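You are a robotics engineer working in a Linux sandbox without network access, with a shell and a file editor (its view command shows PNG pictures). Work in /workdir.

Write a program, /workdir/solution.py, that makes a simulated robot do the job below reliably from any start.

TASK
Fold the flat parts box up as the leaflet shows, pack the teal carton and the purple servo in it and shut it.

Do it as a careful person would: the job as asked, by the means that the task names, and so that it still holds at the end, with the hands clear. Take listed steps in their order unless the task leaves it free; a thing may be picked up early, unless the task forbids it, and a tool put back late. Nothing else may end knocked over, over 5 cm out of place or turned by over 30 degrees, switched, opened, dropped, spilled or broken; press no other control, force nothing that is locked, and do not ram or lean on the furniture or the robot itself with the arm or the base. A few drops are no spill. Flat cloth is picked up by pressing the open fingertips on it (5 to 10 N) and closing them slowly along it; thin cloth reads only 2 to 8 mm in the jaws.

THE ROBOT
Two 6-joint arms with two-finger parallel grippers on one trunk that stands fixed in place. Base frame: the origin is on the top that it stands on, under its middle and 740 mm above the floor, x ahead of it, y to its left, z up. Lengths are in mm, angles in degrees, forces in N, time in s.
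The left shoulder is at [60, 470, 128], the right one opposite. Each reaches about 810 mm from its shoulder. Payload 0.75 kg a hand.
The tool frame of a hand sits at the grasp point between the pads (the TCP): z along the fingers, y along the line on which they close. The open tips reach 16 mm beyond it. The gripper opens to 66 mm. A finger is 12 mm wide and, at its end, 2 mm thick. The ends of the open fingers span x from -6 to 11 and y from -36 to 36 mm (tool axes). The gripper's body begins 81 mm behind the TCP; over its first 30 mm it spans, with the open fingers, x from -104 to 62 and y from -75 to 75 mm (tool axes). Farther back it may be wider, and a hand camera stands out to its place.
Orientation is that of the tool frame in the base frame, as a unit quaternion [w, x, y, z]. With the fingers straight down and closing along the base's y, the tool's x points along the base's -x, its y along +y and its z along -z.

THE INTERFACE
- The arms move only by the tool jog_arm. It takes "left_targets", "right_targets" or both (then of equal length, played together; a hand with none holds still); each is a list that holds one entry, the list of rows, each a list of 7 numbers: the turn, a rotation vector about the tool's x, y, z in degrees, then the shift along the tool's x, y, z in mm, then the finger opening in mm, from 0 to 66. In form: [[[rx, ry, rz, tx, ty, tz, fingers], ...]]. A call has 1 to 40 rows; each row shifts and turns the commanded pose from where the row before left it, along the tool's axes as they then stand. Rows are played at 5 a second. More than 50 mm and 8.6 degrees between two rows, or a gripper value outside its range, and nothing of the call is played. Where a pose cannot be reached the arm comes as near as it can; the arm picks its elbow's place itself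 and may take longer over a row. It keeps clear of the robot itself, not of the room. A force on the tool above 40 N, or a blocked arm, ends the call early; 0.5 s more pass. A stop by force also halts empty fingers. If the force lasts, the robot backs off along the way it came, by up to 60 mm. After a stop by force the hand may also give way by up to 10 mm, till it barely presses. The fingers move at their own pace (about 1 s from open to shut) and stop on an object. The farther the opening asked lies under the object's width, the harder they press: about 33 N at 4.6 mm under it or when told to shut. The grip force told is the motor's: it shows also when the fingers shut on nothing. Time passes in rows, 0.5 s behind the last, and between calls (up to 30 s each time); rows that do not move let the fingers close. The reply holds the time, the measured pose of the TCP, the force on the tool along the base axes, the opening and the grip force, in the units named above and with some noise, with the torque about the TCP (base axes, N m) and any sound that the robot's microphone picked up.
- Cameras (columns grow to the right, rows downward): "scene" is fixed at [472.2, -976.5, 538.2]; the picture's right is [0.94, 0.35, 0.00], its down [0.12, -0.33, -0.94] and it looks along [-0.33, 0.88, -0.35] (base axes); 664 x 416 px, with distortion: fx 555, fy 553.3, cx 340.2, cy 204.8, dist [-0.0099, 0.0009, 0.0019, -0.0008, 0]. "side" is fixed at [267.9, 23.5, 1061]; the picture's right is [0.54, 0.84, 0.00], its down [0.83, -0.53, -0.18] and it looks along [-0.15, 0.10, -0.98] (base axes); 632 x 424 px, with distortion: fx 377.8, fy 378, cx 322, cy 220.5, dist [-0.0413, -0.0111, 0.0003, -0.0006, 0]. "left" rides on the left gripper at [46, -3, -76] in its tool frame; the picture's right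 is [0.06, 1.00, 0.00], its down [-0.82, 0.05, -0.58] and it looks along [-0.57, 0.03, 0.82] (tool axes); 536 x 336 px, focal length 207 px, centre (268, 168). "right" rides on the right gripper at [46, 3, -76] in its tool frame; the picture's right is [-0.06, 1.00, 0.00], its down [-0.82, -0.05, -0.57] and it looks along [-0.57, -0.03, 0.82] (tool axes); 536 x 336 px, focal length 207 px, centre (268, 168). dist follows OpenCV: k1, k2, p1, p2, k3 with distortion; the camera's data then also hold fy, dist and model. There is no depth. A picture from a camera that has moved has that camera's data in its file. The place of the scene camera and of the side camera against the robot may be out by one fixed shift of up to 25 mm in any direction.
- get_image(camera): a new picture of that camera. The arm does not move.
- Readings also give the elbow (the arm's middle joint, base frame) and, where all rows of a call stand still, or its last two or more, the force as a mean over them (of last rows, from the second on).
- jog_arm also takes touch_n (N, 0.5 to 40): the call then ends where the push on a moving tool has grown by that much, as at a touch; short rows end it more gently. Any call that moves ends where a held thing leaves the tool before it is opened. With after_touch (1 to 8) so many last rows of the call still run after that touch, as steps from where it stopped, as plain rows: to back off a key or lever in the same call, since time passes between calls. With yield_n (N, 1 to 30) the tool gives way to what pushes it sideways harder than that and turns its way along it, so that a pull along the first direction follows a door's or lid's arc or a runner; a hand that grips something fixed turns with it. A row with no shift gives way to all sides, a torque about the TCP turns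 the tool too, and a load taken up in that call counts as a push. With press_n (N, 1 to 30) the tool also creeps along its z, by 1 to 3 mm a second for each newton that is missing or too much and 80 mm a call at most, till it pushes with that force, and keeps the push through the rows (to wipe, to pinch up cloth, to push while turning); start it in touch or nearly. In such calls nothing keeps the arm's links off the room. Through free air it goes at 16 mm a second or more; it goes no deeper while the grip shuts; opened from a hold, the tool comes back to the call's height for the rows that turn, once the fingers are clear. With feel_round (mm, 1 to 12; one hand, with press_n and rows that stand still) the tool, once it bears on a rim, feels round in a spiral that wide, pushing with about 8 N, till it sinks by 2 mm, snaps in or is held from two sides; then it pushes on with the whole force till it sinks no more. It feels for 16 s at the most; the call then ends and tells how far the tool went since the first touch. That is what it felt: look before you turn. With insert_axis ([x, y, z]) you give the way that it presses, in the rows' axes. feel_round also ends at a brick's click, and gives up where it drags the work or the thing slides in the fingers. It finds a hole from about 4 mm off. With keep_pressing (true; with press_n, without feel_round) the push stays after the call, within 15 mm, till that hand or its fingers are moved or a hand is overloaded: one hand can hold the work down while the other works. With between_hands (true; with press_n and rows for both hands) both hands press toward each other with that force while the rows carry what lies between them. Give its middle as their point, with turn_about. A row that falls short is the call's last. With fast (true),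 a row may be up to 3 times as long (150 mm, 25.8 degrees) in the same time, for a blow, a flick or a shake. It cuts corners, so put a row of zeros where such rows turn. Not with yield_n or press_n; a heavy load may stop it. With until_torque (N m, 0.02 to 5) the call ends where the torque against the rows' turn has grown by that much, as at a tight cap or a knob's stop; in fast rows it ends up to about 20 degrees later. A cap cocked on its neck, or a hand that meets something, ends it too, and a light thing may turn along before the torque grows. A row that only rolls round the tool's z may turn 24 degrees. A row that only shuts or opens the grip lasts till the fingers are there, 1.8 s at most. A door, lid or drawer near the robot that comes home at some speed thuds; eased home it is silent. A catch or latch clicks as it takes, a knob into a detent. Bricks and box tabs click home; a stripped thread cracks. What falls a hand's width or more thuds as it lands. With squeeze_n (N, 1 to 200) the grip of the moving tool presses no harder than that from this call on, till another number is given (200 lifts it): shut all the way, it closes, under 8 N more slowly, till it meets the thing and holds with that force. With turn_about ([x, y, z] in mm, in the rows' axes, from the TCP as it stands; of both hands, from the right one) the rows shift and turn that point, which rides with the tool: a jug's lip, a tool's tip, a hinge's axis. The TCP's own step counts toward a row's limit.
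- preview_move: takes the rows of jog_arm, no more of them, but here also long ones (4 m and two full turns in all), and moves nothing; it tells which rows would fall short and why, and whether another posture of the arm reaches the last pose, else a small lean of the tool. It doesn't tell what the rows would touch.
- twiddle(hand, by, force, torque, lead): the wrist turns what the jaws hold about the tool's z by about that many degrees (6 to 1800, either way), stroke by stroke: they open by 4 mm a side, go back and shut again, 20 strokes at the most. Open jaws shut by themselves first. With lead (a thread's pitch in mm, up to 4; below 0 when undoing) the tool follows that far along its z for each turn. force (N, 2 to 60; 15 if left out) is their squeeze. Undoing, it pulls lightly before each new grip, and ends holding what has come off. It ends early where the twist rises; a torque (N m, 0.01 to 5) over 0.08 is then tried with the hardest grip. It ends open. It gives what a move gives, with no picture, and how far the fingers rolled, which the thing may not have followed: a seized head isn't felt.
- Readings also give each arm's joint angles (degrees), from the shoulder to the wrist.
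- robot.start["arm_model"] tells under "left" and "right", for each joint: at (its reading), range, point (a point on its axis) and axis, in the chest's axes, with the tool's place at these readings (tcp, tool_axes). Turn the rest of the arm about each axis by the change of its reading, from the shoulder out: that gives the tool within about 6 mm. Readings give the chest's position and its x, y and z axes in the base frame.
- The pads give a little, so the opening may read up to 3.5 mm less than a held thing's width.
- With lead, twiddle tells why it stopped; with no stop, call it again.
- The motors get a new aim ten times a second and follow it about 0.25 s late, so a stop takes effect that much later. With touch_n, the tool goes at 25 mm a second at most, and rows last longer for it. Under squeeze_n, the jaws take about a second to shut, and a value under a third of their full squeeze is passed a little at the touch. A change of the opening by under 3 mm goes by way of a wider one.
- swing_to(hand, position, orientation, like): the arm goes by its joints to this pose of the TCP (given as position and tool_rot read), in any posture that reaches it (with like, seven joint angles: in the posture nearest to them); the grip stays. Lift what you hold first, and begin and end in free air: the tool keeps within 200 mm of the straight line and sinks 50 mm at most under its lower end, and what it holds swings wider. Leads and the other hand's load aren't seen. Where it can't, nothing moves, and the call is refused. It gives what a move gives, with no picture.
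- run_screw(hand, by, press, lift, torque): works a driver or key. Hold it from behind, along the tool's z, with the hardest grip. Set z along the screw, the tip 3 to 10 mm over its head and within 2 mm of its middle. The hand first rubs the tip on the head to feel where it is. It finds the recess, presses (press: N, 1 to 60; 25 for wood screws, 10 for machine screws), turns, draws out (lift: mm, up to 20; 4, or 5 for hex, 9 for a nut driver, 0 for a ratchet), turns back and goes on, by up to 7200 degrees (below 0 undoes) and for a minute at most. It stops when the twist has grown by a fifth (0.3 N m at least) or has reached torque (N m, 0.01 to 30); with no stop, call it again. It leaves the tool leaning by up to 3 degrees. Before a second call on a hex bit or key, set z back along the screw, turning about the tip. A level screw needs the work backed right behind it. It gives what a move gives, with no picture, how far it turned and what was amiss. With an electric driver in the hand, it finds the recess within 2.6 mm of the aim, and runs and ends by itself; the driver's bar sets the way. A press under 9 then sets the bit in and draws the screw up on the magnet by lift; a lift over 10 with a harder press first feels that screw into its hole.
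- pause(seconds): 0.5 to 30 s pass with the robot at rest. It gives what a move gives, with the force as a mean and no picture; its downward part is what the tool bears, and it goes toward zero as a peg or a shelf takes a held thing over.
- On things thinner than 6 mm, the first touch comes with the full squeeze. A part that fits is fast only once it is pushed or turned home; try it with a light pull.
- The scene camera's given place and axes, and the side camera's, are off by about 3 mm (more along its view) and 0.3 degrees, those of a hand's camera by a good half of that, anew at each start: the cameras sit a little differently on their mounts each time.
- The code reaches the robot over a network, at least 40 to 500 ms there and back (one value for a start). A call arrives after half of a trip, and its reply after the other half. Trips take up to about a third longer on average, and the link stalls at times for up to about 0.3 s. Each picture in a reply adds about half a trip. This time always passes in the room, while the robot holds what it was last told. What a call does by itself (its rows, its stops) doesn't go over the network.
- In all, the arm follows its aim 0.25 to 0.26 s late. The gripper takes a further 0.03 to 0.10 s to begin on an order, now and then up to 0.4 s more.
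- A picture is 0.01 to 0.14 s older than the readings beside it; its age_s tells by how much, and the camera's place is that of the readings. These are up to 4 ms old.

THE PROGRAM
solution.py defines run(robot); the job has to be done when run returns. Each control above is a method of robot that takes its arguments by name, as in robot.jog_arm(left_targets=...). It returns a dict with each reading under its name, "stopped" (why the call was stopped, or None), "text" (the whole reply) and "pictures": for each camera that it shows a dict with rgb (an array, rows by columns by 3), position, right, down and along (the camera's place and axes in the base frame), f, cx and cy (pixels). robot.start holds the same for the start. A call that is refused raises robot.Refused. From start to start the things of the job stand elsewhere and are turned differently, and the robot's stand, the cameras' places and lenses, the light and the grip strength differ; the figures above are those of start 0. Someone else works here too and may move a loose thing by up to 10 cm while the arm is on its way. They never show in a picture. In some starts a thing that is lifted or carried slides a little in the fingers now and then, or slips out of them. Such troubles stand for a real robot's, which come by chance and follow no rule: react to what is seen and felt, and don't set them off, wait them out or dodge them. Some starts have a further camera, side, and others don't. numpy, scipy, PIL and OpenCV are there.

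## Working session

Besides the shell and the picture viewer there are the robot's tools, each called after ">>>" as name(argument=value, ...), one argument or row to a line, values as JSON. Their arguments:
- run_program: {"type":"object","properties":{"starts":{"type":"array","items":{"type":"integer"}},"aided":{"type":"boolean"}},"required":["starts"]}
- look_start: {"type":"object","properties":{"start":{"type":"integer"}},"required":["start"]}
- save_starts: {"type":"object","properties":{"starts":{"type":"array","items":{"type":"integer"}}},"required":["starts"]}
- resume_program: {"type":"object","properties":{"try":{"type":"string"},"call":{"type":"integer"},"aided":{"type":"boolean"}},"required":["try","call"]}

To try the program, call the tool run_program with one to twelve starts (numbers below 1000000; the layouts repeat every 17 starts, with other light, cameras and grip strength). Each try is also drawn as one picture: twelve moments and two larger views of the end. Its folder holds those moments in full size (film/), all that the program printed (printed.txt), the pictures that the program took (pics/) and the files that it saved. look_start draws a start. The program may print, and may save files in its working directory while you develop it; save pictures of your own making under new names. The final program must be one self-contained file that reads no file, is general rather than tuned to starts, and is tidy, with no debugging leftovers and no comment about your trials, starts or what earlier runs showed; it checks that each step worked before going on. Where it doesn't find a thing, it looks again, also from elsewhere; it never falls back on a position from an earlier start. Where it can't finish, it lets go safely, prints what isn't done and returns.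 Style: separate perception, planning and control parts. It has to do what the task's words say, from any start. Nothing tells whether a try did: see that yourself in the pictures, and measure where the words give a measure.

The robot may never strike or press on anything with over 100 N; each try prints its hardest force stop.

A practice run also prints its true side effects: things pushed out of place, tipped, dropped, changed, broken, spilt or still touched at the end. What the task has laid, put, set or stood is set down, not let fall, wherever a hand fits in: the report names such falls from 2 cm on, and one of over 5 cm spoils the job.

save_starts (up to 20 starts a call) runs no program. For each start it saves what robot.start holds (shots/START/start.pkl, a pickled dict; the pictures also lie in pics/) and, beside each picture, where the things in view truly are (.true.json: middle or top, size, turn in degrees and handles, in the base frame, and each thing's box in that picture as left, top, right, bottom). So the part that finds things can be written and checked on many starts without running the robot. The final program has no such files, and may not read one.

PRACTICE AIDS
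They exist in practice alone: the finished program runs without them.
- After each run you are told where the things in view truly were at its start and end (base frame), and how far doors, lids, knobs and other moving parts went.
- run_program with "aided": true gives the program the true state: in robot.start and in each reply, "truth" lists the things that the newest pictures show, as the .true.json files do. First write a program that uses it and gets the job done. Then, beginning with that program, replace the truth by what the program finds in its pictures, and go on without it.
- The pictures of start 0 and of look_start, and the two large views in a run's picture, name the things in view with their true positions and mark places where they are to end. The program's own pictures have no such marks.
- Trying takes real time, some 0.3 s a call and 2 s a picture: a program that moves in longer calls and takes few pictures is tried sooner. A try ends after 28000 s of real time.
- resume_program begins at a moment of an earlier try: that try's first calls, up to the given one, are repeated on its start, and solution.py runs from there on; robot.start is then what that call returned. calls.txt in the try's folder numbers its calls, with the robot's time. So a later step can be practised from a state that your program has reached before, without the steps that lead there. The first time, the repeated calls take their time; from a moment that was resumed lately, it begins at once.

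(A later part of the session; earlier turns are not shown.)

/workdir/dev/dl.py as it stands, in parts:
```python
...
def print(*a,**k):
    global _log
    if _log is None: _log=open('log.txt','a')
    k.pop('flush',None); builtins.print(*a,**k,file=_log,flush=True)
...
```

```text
 453 s  done: click the inner wall home
 499 s  done: crease the back wall
 547 s  done: raise the lid
 660 s  done: fold the lid's wings
 718 s  done: pack the carton and the servo
 773 s  done: fold the lid's flap
 797 s  done: lower the lid
 825 s  done: tuck the flap in
 844 s  done: shut the lid

start 258: the program ran to its end; ended at 884 s after 543 calls; force stops 2, the hardest at 45 N; side effects: none; picture: runs/103_start258/film.png
truly, at the start (base frame, mm): flat parts box middle [133.0, -195.0, 2.0], turned 160.0 degrees; teal carton middle [143.0, 92.0, 8.0], turned -37.0 degrees; flat parts box inside top [132.0, -196.0, 3.0], turned 160.0 degrees; purple servo middle [19.0, 197.0, 10.0], turned 6.0 degrees; white basket middle [325.0, 215.0, 30.0], turned -90.0 degrees; red t-shirt middle [337.0, 197.0, 40.0]; flat parts box left lid wing middle [161.0, -438.0, 2.0], turned to 0.0 degrees (shut 90.0, open 0.0); flat parts box left back ear middle [209.0, -337.0, 2.0], turned to 0.0 degrees (shut 90.0, open 0.0); folded blue t-shirt middle [320.0, -728.0, 31.0], turned -89.0 degrees; folded blue t-shirt middle [329.0, -723.0, 10.0], turned -91.0 degrees; box leaflet middle [416.0, -168.0, 133.0], turned -95.0 degrees; flat parts box left side middle [246.0, -236.0, 2.0], turned to 0.0 degrees (shut 90.0, open 0.0); teal t-shirt middle [558.0, -736.0, 40.0]; flat parts box lid middle [59.0, -398.0, 2.0], turned to 0.0 degrees (shut 90.0, open 0.0);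 flat parts box back wall middle [95.0, -299.0, 2.0], turned to -0.0 degrees (shut 90.0, open 0.0)
truly, at the end (base frame, mm): flat parts box middle [169.0, 18.0, 2.0], turned 176.0 degrees; teal carton middle [138.0, 21.0, 11.0], turned -95.0 degrees; flat parts box inside top [169.0, 16.0, 3.0], turned 176.0 degrees; purple servo middle [195.0, 23.0, 13.0], turned 86.0 degrees; flat parts box wall top middle [175.0, 96.0, 60.0], turned to 82.5 degrees (shut 90.0, open 0.0); flat parts box front wall middle [175.0, 100.0, 31.0], turned to 89.6 degrees (shut 90.0, open 0.0); flat parts box inner wall middle [174.0, 93.0, 32.0], turned to 96.8 degrees (shut 90.0, open 0.0); flat parts box lid flap middle [174.0, 88.0, 33.0], turned to 87.1 degrees (shut 90.0, open 0.0); flat parts box left front ear middle [236.0, 92.0, 30.0], turned to 89.6 degrees (shut 90.0, open 0.0); flat parts box right front ear middle [112.0, 101.0, 31.0], turned to 89.6 degrees (shut 90.0, open 0.0); flat parts box lid middle [169.0, 11.0, 59.0], turned to 92.8 degrees (shut 90.0, open 0.0); flat parts box left lid wing middle [253.0, 8.0, 36.0], turned to 95.7 degrees (shut 90.0, open 0.0); flat parts box left side middle [260.0, 12.0, 31.0], turned to 91.2 degrees (shut 90.0, open 0.0); red t-shirt middle [342.0, 209.0, 39.0]; flat parts box right lid wing middle [84.0, 20.0, 36.0], turned to 95.9 degrees (shut 90.0, open 0.0); flat parts box right side middle [78.0, 24.0, 31.0], turned to 89.7 degrees (shut 90.0, open 0.0)
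truly, parts that move: flat parts box left lid wing turns from 90 (shut) to 0 (open) degrees: 0 at the start, 0 to 168 on the way, 95.7 at the end; flat parts box left back ear turns from 90 (shut) to 0 (open) degrees: 0 at the start, -78.9 to 161.3 on the way, 89.5 at the end; flat parts box left side turns from 90 (shut) to 0 (open) degrees: 0 at the start, 0 to 161.3 on the way, 91.2 at the end; flat parts box lid turns from 90 (shut) to 0 (open) degrees: 0 at the start, -0.9 to 97.9 on the way, 92.8 at the end; flat parts box back wall turns from 90 (shut) to 0 (open) degrees: -0 at the start, -3.9 to 90.4 on the way, 87.9 at the end; flat parts box inner wall turns from 90 (shut) to 0 (open) degrees: -0 at the start, -0 to 108.9 on the way, 96.8 at the end; flat parts box right front ear turns from 90 (shut) to 0 (open) degrees: -0 at the start, -48.1 to 153.9 on the way, 89.6 at the end; flat parts box wall top turns from 90 (shut) to 0 (open) degrees: -0 at the start, -0 to 97.1 on the way, 82.5 at the end
   7 s  done: find the box and the two items
  39 s  done: clear the work place
 310 s  done: fold the sides up
 345 s  done: turn the back ears in
 412 s  done: turn the front ears in
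 455 s  done: raise the front wall
 471 s  done: square the sides
 516 s  done: click the inner wall home
 562 s  done: crease the back wall
 609 s  done: raise the lid
 710 s  done: fold the lid's wings
 765 s  done: pack the carton and the servo
 817 s  done: fold the lid's flap
 839 s  done: lower the lid
 866 s  done: tuck the flap in
 884 s  done: shut the lid

start 260: the program ran to its end; ended at 842 s after 499 calls; force stops 2, the hardest at 52 N; side effects: none; picture: runs/103_start260/film.png
truly, at the start (base frame, mm): flat parts box middle [15.0, 208.0, 2.0], turned 12.0 degrees; teal carton middle [134.0, -162.0, 8.0], turned 127.0 degrees; flat parts box inside top [15.0, 209.0, 3.0], turned 12.0 degrees; purple servo middle [20.0, -163.0, 10.0], turned 43.0 degrees; flat parts box right front ear middle [155.0, 128.0, 2.0], turned to -0.0 degrees (shut 90.0, open 0.0); flat parts box inner wall middle [52.0, 36.0, 2.0], turned to -0.0 degrees (shut 90.0, open 0.0); flat parts box wall top middle [45.0, 68.0, 2.0], turned to -0.0 degrees (shut 90.0, open 0.0); flat parts box front wall middle [38.0, 99.0, 2.0], turned to -0.0 degrees (shut 90.0, open 0.0); flat parts box right side middle [133.0, 233.0, 2.0], turned to -0.0 degrees (shut 90.0, open 0.0); flat parts box right back ear middle [110.0, 338.0, 2.0], turned to 0.0 degrees (shut 90.0, open 0.0); flat parts box left front ear middle [-80.0, 77.0, 2.0], turned to -0.0 degrees (shut 90.0, open 0.0); flat parts box back wall middle [-8.0, 316.0, 2.0], turned to -0.0 degrees (shut 90.0, open 0.0); flat parts box lid middle [-30.0, 419.0, 2.0], turned to 0.0 degrees (shut 90.0, open 0.0)
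truly, at the end (base frame, mm): flat parts box middle [173.0, 12.0, 2.0], turned -1.0 degrees; teal carton middle [142.0, -3.0, 11.0], turned 87.0 degrees; flat parts box inside top [173.0, 14.0, 3.0], turned -1.0 degrees; purple servo middle [205.0, 10.0, 13.0], turned 0.0 degrees; flat parts box wall top middle [172.0, -67.0, 60.0], turned to 82.1 degrees (shut 90.0, open 0.0); flat parts box front wall middle [172.0, -70.0, 31.0], turned to 89.6 degrees (shut 90.0, open 0.0); flat parts box inner wall middle [172.0, -63.0, 32.0], turned to 97.2 degrees (shut 90.0, open 0.0); flat parts box lid flap middle [172.0, -58.0, 30.0], turned to 86.0 degrees (shut 90.0, open 0.0); flat parts box right front ear middle [234.0, -68.0, 30.0], turned to 89.6 degrees (shut 90.0, open 0.0); flat parts box left front ear middle [110.0, -65.0, 31.0], turned to 89.6 degrees (shut 90.0, open 0.0); flat parts box lid middle [174.0, 19.0, 57.0], turned to 93.8 degrees (shut 90.0, open 0.0); flat parts box back wall middle [175.0, 95.0, 31.0], turned to 88.0 degrees (shut 90.0, open 0.0); flat parts box left back ear middle [113.0, 91.0, 31.0], turned to 89.7 degrees (shut 90.0, open 0.0); flat parts box right back ear middle [237.0, 89.0, 30.0], turned to 89.5 degrees (shut 90.0, open 0.0); flat parts box right lid wing middle [256.0, 15.0, 35.0], turned to 100.7 degrees (shut 90.0, open 0.0); flat parts box left lid wing middle [87.0, 18.0, 35.0], turned to 91.3 degrees (shut 90.0, open 0.0)
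truly, parts that move: flat parts box right front ear turns from 90 (shut) to 0 (open) degrees: -0 at the start, -62.9 to 153 on the way, 89.6 at the end; flat parts box inner wall turns from 90 (shut) to 0 (open) degrees: -0 at the start, -0 to 109.3 on the way, 97.2 at the end; flat parts box wall top turns from 90 (shut) to 0 (open) degrees: -0 at the start, -0 to 97.1 on the way, 82.1 at the end; flat parts box front wall turns from 90 (shut) to 0 (open) degrees: -0 at the start, -0.1 to 90.7 on the way, 89.6 at the end; flat parts box right side turns from 90 (shut) to 0 (open) degrees: -0 at the start, -0 to 156.2 on the way, 90.2 at the end; flat parts box right back ear turns from 90 (shut) to 0 (open) degrees: 0 at the start, -62.8 to 154.8 on the way, 89.5 at the end; flat parts box left front ear turns from 90 (shut) to 0 (open) degrees: -0 at the start, -69.8 to 150.6 on the way, 89.6 at the end; flat parts box back wall turns from 90 (shut) to 0 (open) degrees: -0 at the start, -3.3 to 90.4 on the way, 88 at the end
   7 s  done: find the box and the two items
  18 s  done: clear the work place
 202 s  done: fold the sides up
 239 s  done: turn the back ears in
 306 s  done: turn the front ears in
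 348 s  done: raise the front wall
 365 s  done: square the sides
 412 s  done: click the inner wall home
 459 s  done: crease the back wall
 505 s  done: raise the lid
 611 s  done: fold the lid's wings
 670 s  done: pack the carton and the servo
 772 s  done: fold the lid's flap
 794 s  done: lower the lid
 822 s  done: tuck the flap in
 842 s  done: shut the lid

start 267: the program ran to its end; ended at 987 s after 634 calls; force stops 2, the hardest at 40 N; side effects: none; picture: runs/103_start267/film.png
truly, at the start (base frame, mm): flat parts box middle [150.0, -128.0, 2.0], turned 172.0 degrees; teal carton middle [18.0, 239.0, 8.0], turned 15.0 degrees; flat parts box inside top [150.0, -130.0, 3.0], turned 172.0 degrees; purple servo middle [119.0, 213.0, 10.0], turned -28.0 degrees; red t-shirt middle [337.0, 247.0, 40.0]; white basket middle [325.0, 265.0, 30.0], turned -90.0 degrees; flat parts box left front ear middle [285.0, -40.0, 2.0], turned to -0.0 degrees (shut 90.0, open 0.0); flat parts box left side middle [270.0, -146.0, 2.0], turned to 0.0 degrees (shut 90.0, open 0.0); box leaflet middle [475.0, -232.0, 133.0], turned -89.0 degrees; flat parts box left back ear middle [254.0, -253.0, 2.0], turned to 0.0 degrees (shut 90.0, open 0.0); flat parts box front wall middle [167.0, -19.0, 2.0], turned to -0.0 degrees (shut 90.0, open 0.0); flat parts box wall top middle [171.0, 13.0, 2.0], turned to -0.0 degrees (shut 90.0, open 0.0); flat parts box inner wall middle [176.0, 45.0, 2.0], turned to -0.0 degrees (shut 90.0, open 0.0); flat parts box back wall middle [134.0, -238.0, 2.0], turned to -0.0 degrees (shut 90.0, open 0.0); flat parts box left lid wing middle [226.0, -362.0, 2.0], turned to 0.0 degrees (shut 90.0, open 0.0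); flat parts box right front ear middle [47.0, -4.0, 2.0], turned to -0.0 degrees (shut 90.0, open 0.0)
truly, at the end (base frame, mm): flat parts box middle [149.0, 1.0, 2.0], turned -180.0 degrees; teal carton middle [115.0, 18.0, 11.0], turned 89.0 degrees; flat parts box inside top [149.0, -1.0, 3.0], turned -180.0 degrees; purple servo middle [182.0, 13.0, 13.0], turned -1.0 degrees; flat parts box wall top middle [149.0, 79.0, 60.0], turned to 81.3 degrees (shut 90.0, open 0.0); flat parts box lid flap middle [149.0, 71.0, 38.0], turned to 88.8 degrees (shut 90.0, open 0.0); flat parts box front wall middle [149.0, 82.0, 31.0], turned to 89.6 degrees (shut 90.0, open 0.0); flat parts box inner wall middle [149.0, 75.0, 32.0], turned to 97.9 degrees (shut 90.0, open 0.0); flat parts box left front ear middle [211.0, 79.0, 30.0], turned to 89.6 degrees (shut 90.0, open 0.0); flat parts box right front ear middle [87.0, 79.0, 31.0], turned to 89.6 degrees (shut 90.0, open 0.0); flat parts box lid middle [149.0, -7.0, 61.0], turned to 90.9 degrees (shut 90.0, open 0.0); flat parts box back wall middle [150.0, -82.0, 31.0], turned to 87.8 degrees (shut 90.0, open 0.0); flat parts box left lid wing middle [233.0, -2.0, 39.0], turned to 98.8 degrees (shut 90.0, open 0.0); flat parts box right back ear middle [87.0, -78.0, 31.0], turned to 89.5 degrees (shut 90.0, open 0.0); flat parts box left back ear middle [211.0, -78.0, 30.0], turned to 89.5 degrees (shut 90.0, open 0.0); flat parts box right lid wing middle [66.0, -3.0, 39.0], turned to 99.1 degrees (shut 90.0, open 0.0)
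truly, parts that move: flat parts box left front ear turns from 90 (shut) to 0 (open) degrees: -0 at the start, -73.4 to 159.6 on the way, 89.6 at the end; flat parts box left side turns from 90 (shut) to 0 (open) degrees: 0 at the start, 0 to 159.5 on the way, 90.5 at the end; flat parts box left back ear turns from 90 (shut) to 0 (open) degrees: 0 at the start, -73.4 to 155.6 on the way, 89.5 at the end; flat parts box front wall turns from 90 (shut) to 0 (open) degrees: -0 at the start, -0 to 90.5 on the way, 89.6 at the end; flat parts box wall top turns from 90 (shut) to 0 (open) degrees: -0 at the start, -0 to 98.3 on the way, 81.3 at the end; flat parts box inner wall turns from 90 (shut) to 0 (open) degrees: -0 at the start, -0 to 109.2 on the way, 97.9 at the end; flat parts box back wall turns from 90 (shut) to 0 (open) degrees: -0 at the start, -2.8 to 90.5 on the way, 87.8 at the end; flat parts box left lid wing turns from 90 (shut) to 0 (open) degrees: 0 at the start, -2.4 to 168.7 on the way, 98.8 at the end
   7 s  done: find the box and the two items
  12 s  done: clear the work place
 278 s  done: fold the sides up
 313 s  done: turn the back ears in
 369 s  done: turn the front ears in
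 410 s  done: raise the front wall
 426 s  done: square the sides
 534 s  done: click the inner wall home
 580 s  done: crease the back wall
 625 s  done: raise the lid
 732 s  done: fold the lid's wings
 789 s  done: pack the carton and the servo
 922 s  done: fold the lid's flap
 943 s  done: lower the lid
 969 s  done: tuck the flap in
 987 s  done: shut the lid

start 269: the program ran to its end; ended at 818 s after 441 calls; force stops 2, the hardest at 47 N; side effects: none; picture: runs/103_start269/film.png
truly, at the start (base frame, mm): flat parts box middle [39.0, 161.0, 2.0], turned -5.0 degrees; teal carton middle [147.0, -150.0, 8.0], turned -164.0 degrees; purple servo middle [22.0, -170.0, 10.0], turned 24.0 degrees; flat parts box right front ear middle [150.0, 44.0, 2.0], turned to -0.0 degrees (shut 90.0, open 0.0); flat parts box right side middle [159.0, 151.0, 2.0], turned to -0.0 degrees (shut 90.0, open 0.0); flat parts box right lid wing middle [166.0, 371.0, 2.0], turned to 0.0 degrees (shut 90.0, open 0.0); flat parts box right back ear middle [168.0, 258.0, 2.0], turned to 0.0 degrees (shut 90.0, open 0.0); flat parts box wall top middle [27.0, 18.0, 2.0], turned to -0.0 degrees (shut 90.0, open 0.0); flat parts box front wall middle [30.0, 51.0, 2.0], turned to -0.0 degrees (shut 90.0, open 0.0); flat parts box inner wall middle [24.0, -14.0, 2.0], turned to -0.0 degrees (shut 90.0, open 0.0); flat parts box lid middle [57.0, 376.0, 2.0], turned to 0.0 degrees (shut 90.0, open 0.0); flat parts box back wall middle [48.0, 271.0, 2.0], turned to -0.0 degrees (shut 90.0, open 0.0); flat parts box left front ear middle [-90.0, 64.0, 2.0], turned to -0.0 degrees (shut 90.0, open 0.0); flat parts box left lid wing middle [-52.0, 389.0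, 2.0], turned to 0.0 degrees (shut 90.0, open 0.0)
truly, at the end (base frame, mm): flat parts box middle [191.0, -6.0, 2.0], turned 0.0 degrees; teal carton middle [157.0, -31.0, 11.0], turned -91.0 degrees; flat parts box inside top [191.0, -4.0, 3.0], turned 0.0 degrees; purple servo middle [230.0, -19.0, 13.0], turned -88.0 degrees; flat parts box wall top middle [191.0, -85.0, 60.0], turned to 82.3 degrees (shut 90.0, open 0.0); flat parts box front wall middle [191.0, -88.0, 31.0], turned to 89.6 degrees (shut 90.0, open 0.0); flat parts box inner wall middle [191.0, -81.0, 32.0], turned to 96.9 degrees (shut 90.0, open 0.0); flat parts box lid flap middle [191.0, -76.0, 33.0], turned to 86.9 degrees (shut 90.0, open 0.0); flat parts box right front ear middle [252.0, -84.0, 30.0], turned to 89.6 degrees (shut 90.0, open 0.0); flat parts box left front ear middle [129.0, -85.0, 31.0], turned to 89.6 degrees (shut 90.0, open 0.0); flat parts box lid middle [190.0, 1.0, 58.0], turned to 93.0 degrees (shut 90.0, open 0.0); flat parts box back wall middle [190.0, 77.0, 31.0], turned to 87.9 degrees (shut 90.0, open 0.0); flat parts box left back ear middle [128.0, 72.0, 31.0], turned to 89.6 degrees (shut 90.0, open 0.0); flat parts box right back ear middle [252.0, 73.0, 30.0], turned to 89.5 degrees (shut 90.0, open 0.0); flat parts box right lid wing middle [274.0, -2.0, 36.0], turned to 100.2 degrees (shut 90.0, open 0.0); flat parts box left lid wing middle [106.0, -3.0, 36.0], turned to 97.0 degrees (shut 90.0, open 0.0)
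truly, parts that move: flat parts box right front ear turns from 90 (shut) to 0 (open) degrees: -0 at the start, -78.2 to 155.9 on the way, 89.6 at the end; flat parts box right side turns from 90 (shut) to 0 (open) degrees: -0 at the start, -0 to 161 on the way, 91.1 at the end; flat parts box right lid wing turns from 90 (shut) to 0 (open) degrees: 0 at the start, 0 to 172 on the way, 100.2 at the end; flat parts box right back ear turns from 90 (shut) to 0 (open) degrees: 0 at the start, -78.1 to 157.7 on the way, 89.5 at the end; flat parts box wall top turns from 90 (shut) to 0 (open) degrees: -0 at the start, -0 to 97.3 on the way, 82.3 at the end; flat parts box front wall turns from 90 (shut) to 0 (open) degrees: -0 at the start, -0 to 90.7 on the way, 89.6 at the end; flat parts box inner wall turns from 90 (shut) to 0 (open) degrees: -0 at the start, -0 to 108.6 on the way, 96.9 at the end; flat parts box lid turns from 90 (shut) to 0 (open) degrees: 0 at the start, -0.9 to 93 on the way, 93 at the end
   7 s  done: find the box and the two items
  18 s  done: clear the work place
 172 s  done: fold the sides up
 212 s  done: turn the back ears in
 278 s  done: turn the front ears in
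 322 s  done: raise the front wall
 340 s  done: square the sides
 388 s  done: click the inner wall home
 438 s  done: crease the back wall
 486 s  done: raise the lid
 602 s  done: fold the lid's wings
 685 s  done: pack the carton and the servo
 742 s  done: fold the lid's flap
 769 s  done: lower the lid
 797 s  done: tuck the flap in
 818 s  done: shut the lid

start 270: the program ran to its end; ended at 1141 s after 578 calls; force stops 1, the hardest at 40 N; side effects: none; picture: runs/103_start270/film.png
truly, at the start (base frame, mm): flat parts box middle [136.0, -226.0, 2.0], turned 178.0 degrees; teal carton middle [132.0, 76.0, 8.0], turned 170.0 degrees; flat parts box inside top [136.0, -227.0, 3.0], turned 178.0 degrees; purple servo middle [107.0, 202.0, 10.0], turned 166.0 degrees; box leaflet middle [421.0, -307.0, 133.0], turned -88.0 degrees; red t-shirt middle [337.0, 247.0, 40.0]; flat parts box left side middle [257.0, -229.0, 2.0], turned to 0.0 degrees (shut 90.0, open 0.0); flat parts box left back ear middle [253.0, -337.0, 2.0], turned to 0.0 degrees (shut 90.0, open 0.0); white basket middle [325.0, 265.0, 30.0], turned -90.0 degrees; flat parts box left front ear middle [260.0, -122.0, 2.0], turned to -0.0 degrees (shut 90.0, open 0.0); flat parts box inner wall middle [141.0, -51.0, 2.0], turned to -0.0 degrees (shut 90.0, open 0.0); flat parts box left lid wing middle [238.0, -449.0, 2.0], turned to 0.0 degrees (shut 90.0, open 0.0); flat parts box back wall middle [132.0, -336.0, 2.0], turned to -0.0 degrees (shut 90.0, open 0.0); flat parts box wall top middle [140.0, -83.0, 2.0], turned to -0.0 degrees (shut 90.0, open 0.0); flat parts box front wall middle [139.0, -115.0, 2.0], turned to -0.0 degrees (shut 90.0, open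 0.0); flat parts box lid middle [129.0, -442.0, 2.0], turned to 0.0 degrees (shut 90.0, open 0.0)
truly, at the end (base frame, mm): flat parts box middle [146.0, -1.0, 2.0], turned -178.0 degrees; teal carton middle [111.0, 12.0, 11.0], turned 90.0 degrees; flat parts box inside top [146.0, -3.0, 3.0], turned -178.0 degrees; purple servo middle [179.0, 0.0, 13.0], turned 179.0 degrees; flat parts box wall top middle [144.0, 77.0, 60.0], turned to 81.5 degrees (shut 90.0, open 0.0); flat parts box lid flap middle [144.0, 69.0, 36.0], turned to 88.0 degrees (shut 90.0, open 0.0); flat parts box front wall middle [143.0, 81.0, 31.0], turned to 89.6 degrees (shut 90.0, open 0.0); flat parts box inner wall middle [144.0, 74.0, 32.0], turned to 97.7 degrees (shut 90.0, open 0.0); flat parts box right front ear middle [81.0, 76.0, 31.0], turned to 89.6 degrees (shut 90.0, open 0.0); flat parts box lid middle [146.0, -8.0, 60.0], turned to 91.8 degrees (shut 90.0, open 0.0); flat parts box left front ear middle [205.0, 79.0, 30.0], turned to 89.6 degrees (shut 90.0, open 0.0); flat parts box left lid wing middle [228.0, -2.0, 38.0], turned to 101.3 degrees (shut 90.0, open 0.0); flat parts box right side middle [54.0, -4.0, 31.0], turned to 89.7 degrees (shut 90.0, open 0.0); flat parts box left side middle [237.0, 1.0, 31.0], turned to 91.1 degrees (shut 90.0, open 0.0); flat parts box back wall middle [148.0, -84.0, 31.0], turned to 87.8 degrees (shut 90.0, open 0.0); flat parts box right back ear middle [86.0, -81.0, 31.0], turned to 89.5 degrees (shut 90.0, open 0.0)
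truly, parts that move: flat parts box left side turns from 90 (shut) to 0 (open) degrees: 0 at the start, 0 to 160.1 on the way, 91.1 at the end; flat parts box left back ear turns from 90 (shut) to 0 (open) degrees: 0 at the start, -75.2 to 170.7 on the way, 89.8 at the end; flat parts box left front ear turns from 90 (shut) to 0 (open) degrees: -0 at the start, -75.2 to 156.9 on the way, 89.6 at the end; flat parts box inner wall turns from 90 (shut) to 0 (open) degrees: -0 at the start, -0 to 109.3 on the way, 97.7 at the end; flat parts box left lid wing turns from 90 (shut) to 0 (open) degrees: 0 at the start, -0.6 to 170.6 on the way, 101.3 at the end; flat parts box back wall turns from 90 (shut) to 0 (open) degrees: -0 at the start, -2.9 to 90.5 on the way, 87.8 at the end; flat parts box wall top turns from 90 (shut) to 0 (open) degrees: -0 at the start, -0 to 96.7 on the way, 81.5 at the end; flat parts box front wall turns from 90 (shut) to 0 (open) degrees: -0 at the start, -0.1 to 91.1 on the way, 89.6 at the end
   7 s  done: find the box and the two items
  44 s  done: clear the work place
 210 s  done: fold the sides up
 250 s  done: turn the back ears in
 351 s  done: turn the front ears in
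 399 s  done: raise the front wall
 418 s  done: square the sides
 486 s  done: click the inner wall home
 535 s  done: crease the back wall
 659 s  done: raise the lid
 933 s  done: fold the lid's wings
 997 s  done: pack the carton and the servo
1056 s  done: fold the lid's flap
1086 s  done: lower the lid
1118 s  done: tuck the flap in
1140 s  done: shut the lid
```

View /workdir/runs/103_start241/film.png

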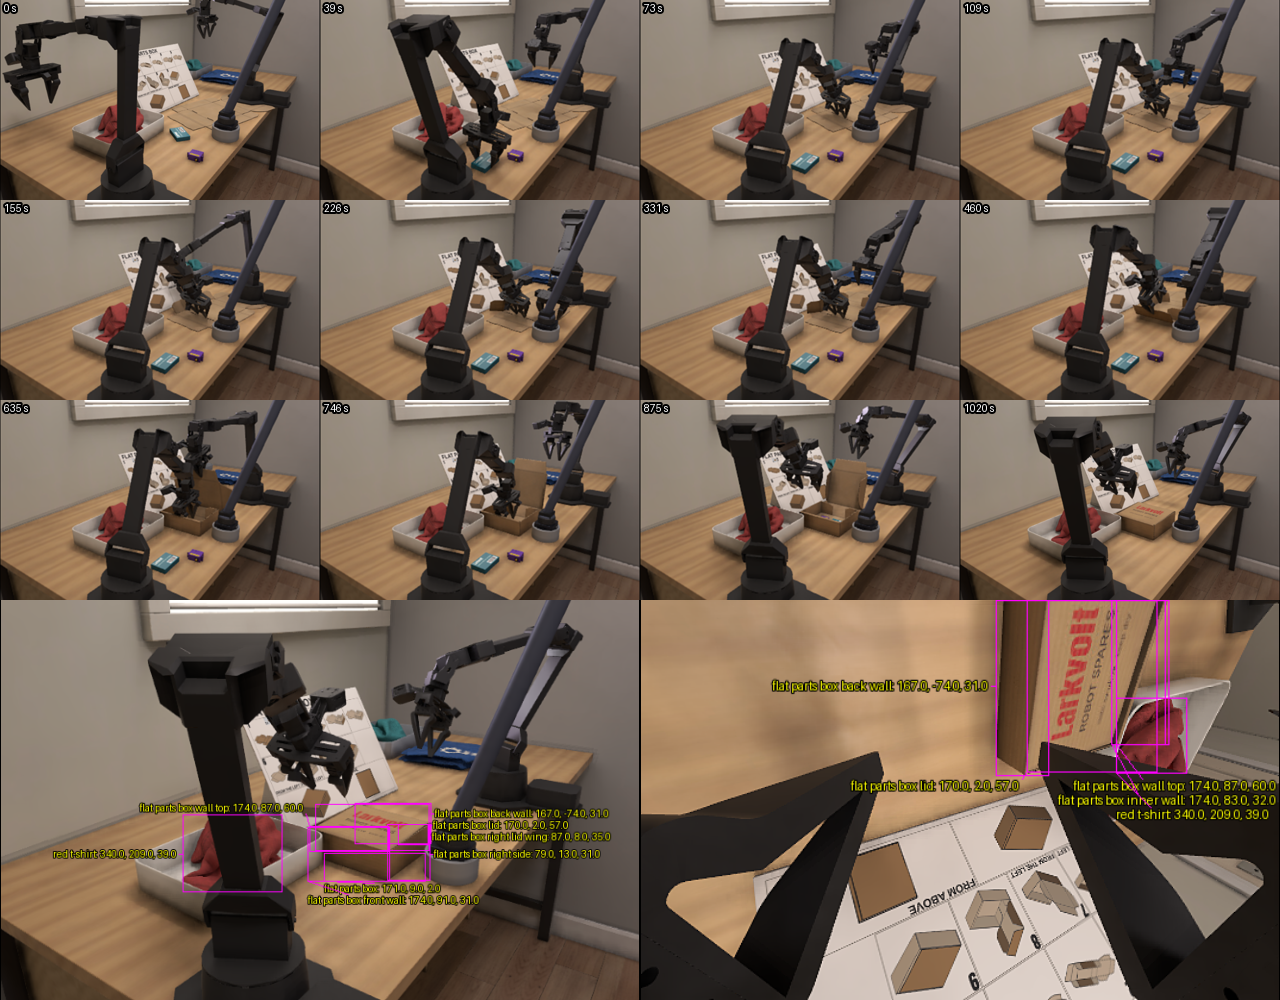

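```bash
cd /workdir; cmp solution.py tmp/final_102.py && echo same; ls runs/103_start241/film runs/103_start241/pics | tail -22; for r in runs/102_* runs/103_*; do echo $r $(grep -c -i -E "thud|slip|left the|leaves|crack" $r/calls.txt); done; grep -h -i -E "thud|slip|left the|leaves|crack" runs/102_*/calls.txt runs/103_*/calls.txt | cut -c1-200 | head -20; head -3 runs/103_start241/calls.txt | cut -c1-200
```

```text
same
462_left.json
462_left.png
467_left.json
467_left.png
477_left.json
477_left.png
480_left.json
480_left.png
486_left.json
486_left.png
488_left.json
488_left.png
506_left.json
506_left.png
522_left.json
522_left.png
524_left.json
524_left.png
539_left.json
539_left.png
551_left.json
551_left.png
runs/102_start238 0
runs/102_start239 0
runs/102_start240 0
runs/102_start242 0
runs/102_start244 0
runs/102_start245 0
runs/102_start246 0
runs/102_start247 0
runs/102_start248 0
runs/102_start249 0
runs/102_start251 0
runs/102_start254 0
runs/103_start241 0
runs/103_start243 0
runs/103_start250 0
runs/103_start252 0
runs/103_start253 0
runs/103_start258 0
runs/103_start260 0
runs/103_start267 0
runs/103_start269 0
runs/103_start270 0
1 3.6 s jog_arm
2 7.5 s jog_arm
3 8.0 s get_image
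```

```bash
cd /workdir; ls runs/103_start241/film; python3 -c "
from PIL import Image
import glob
f=sorted(glob.glob('runs/103_start241/film/*'))
for p in f: print(p, Image.open(p).size)
"
```

```text
00_0s.png
01_39s.png
02_73s.png
03_109s.png
04_155s.png
05_226s.png
06_331s.png
07_460s.png
08_635s.png
09_746s.png
10_875s.png
11_1020s.png
runs/103_start241/film/00_0s.png (640, 400)
runs/103_start241/film/01_39s.png (640, 400)
runs/103_start241/film/02_73s.png (640, 400)
runs/103_start241/film/03_109s.png (640, 400)
runs/103_start241/film/04_155s.png (640, 400)
runs/103_start241/film/05_226s.png (640, 400)
runs/103_start241/film/06_331s.png (640, 400)
runs/103_start241/film/07_460s.png (640, 400)
runs/103_start241/film/08_635s.png (640, 400)
runs/103_start241/film/09_746s.png (640, 400)
runs/103_start241/film/10_875s.png (640, 400)
runs/103_start241/film/11_1020s.png (640, 400)
```

```bash
cd /workdir; python3 -c "
from PIL import Image
Image.open('runs/103_start241/film/11_1020s.png').crop((280,180,480,300)).resize((1000,600),Image.LANCZOS).save('tmp/end_241_zoom.png')"
```

```text
(no output)
```

View /workdir/tmp/end_241_zoom.png

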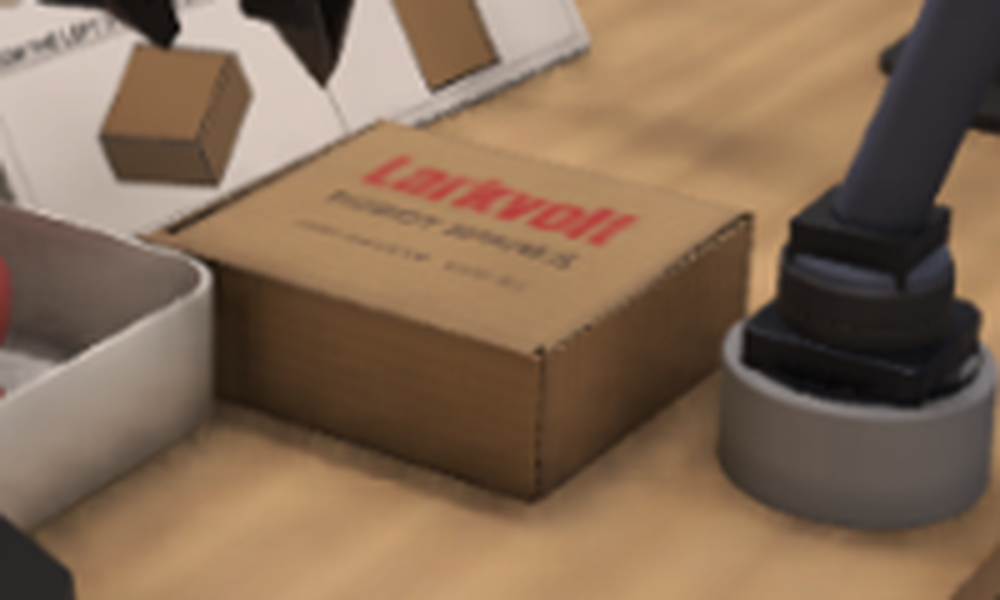

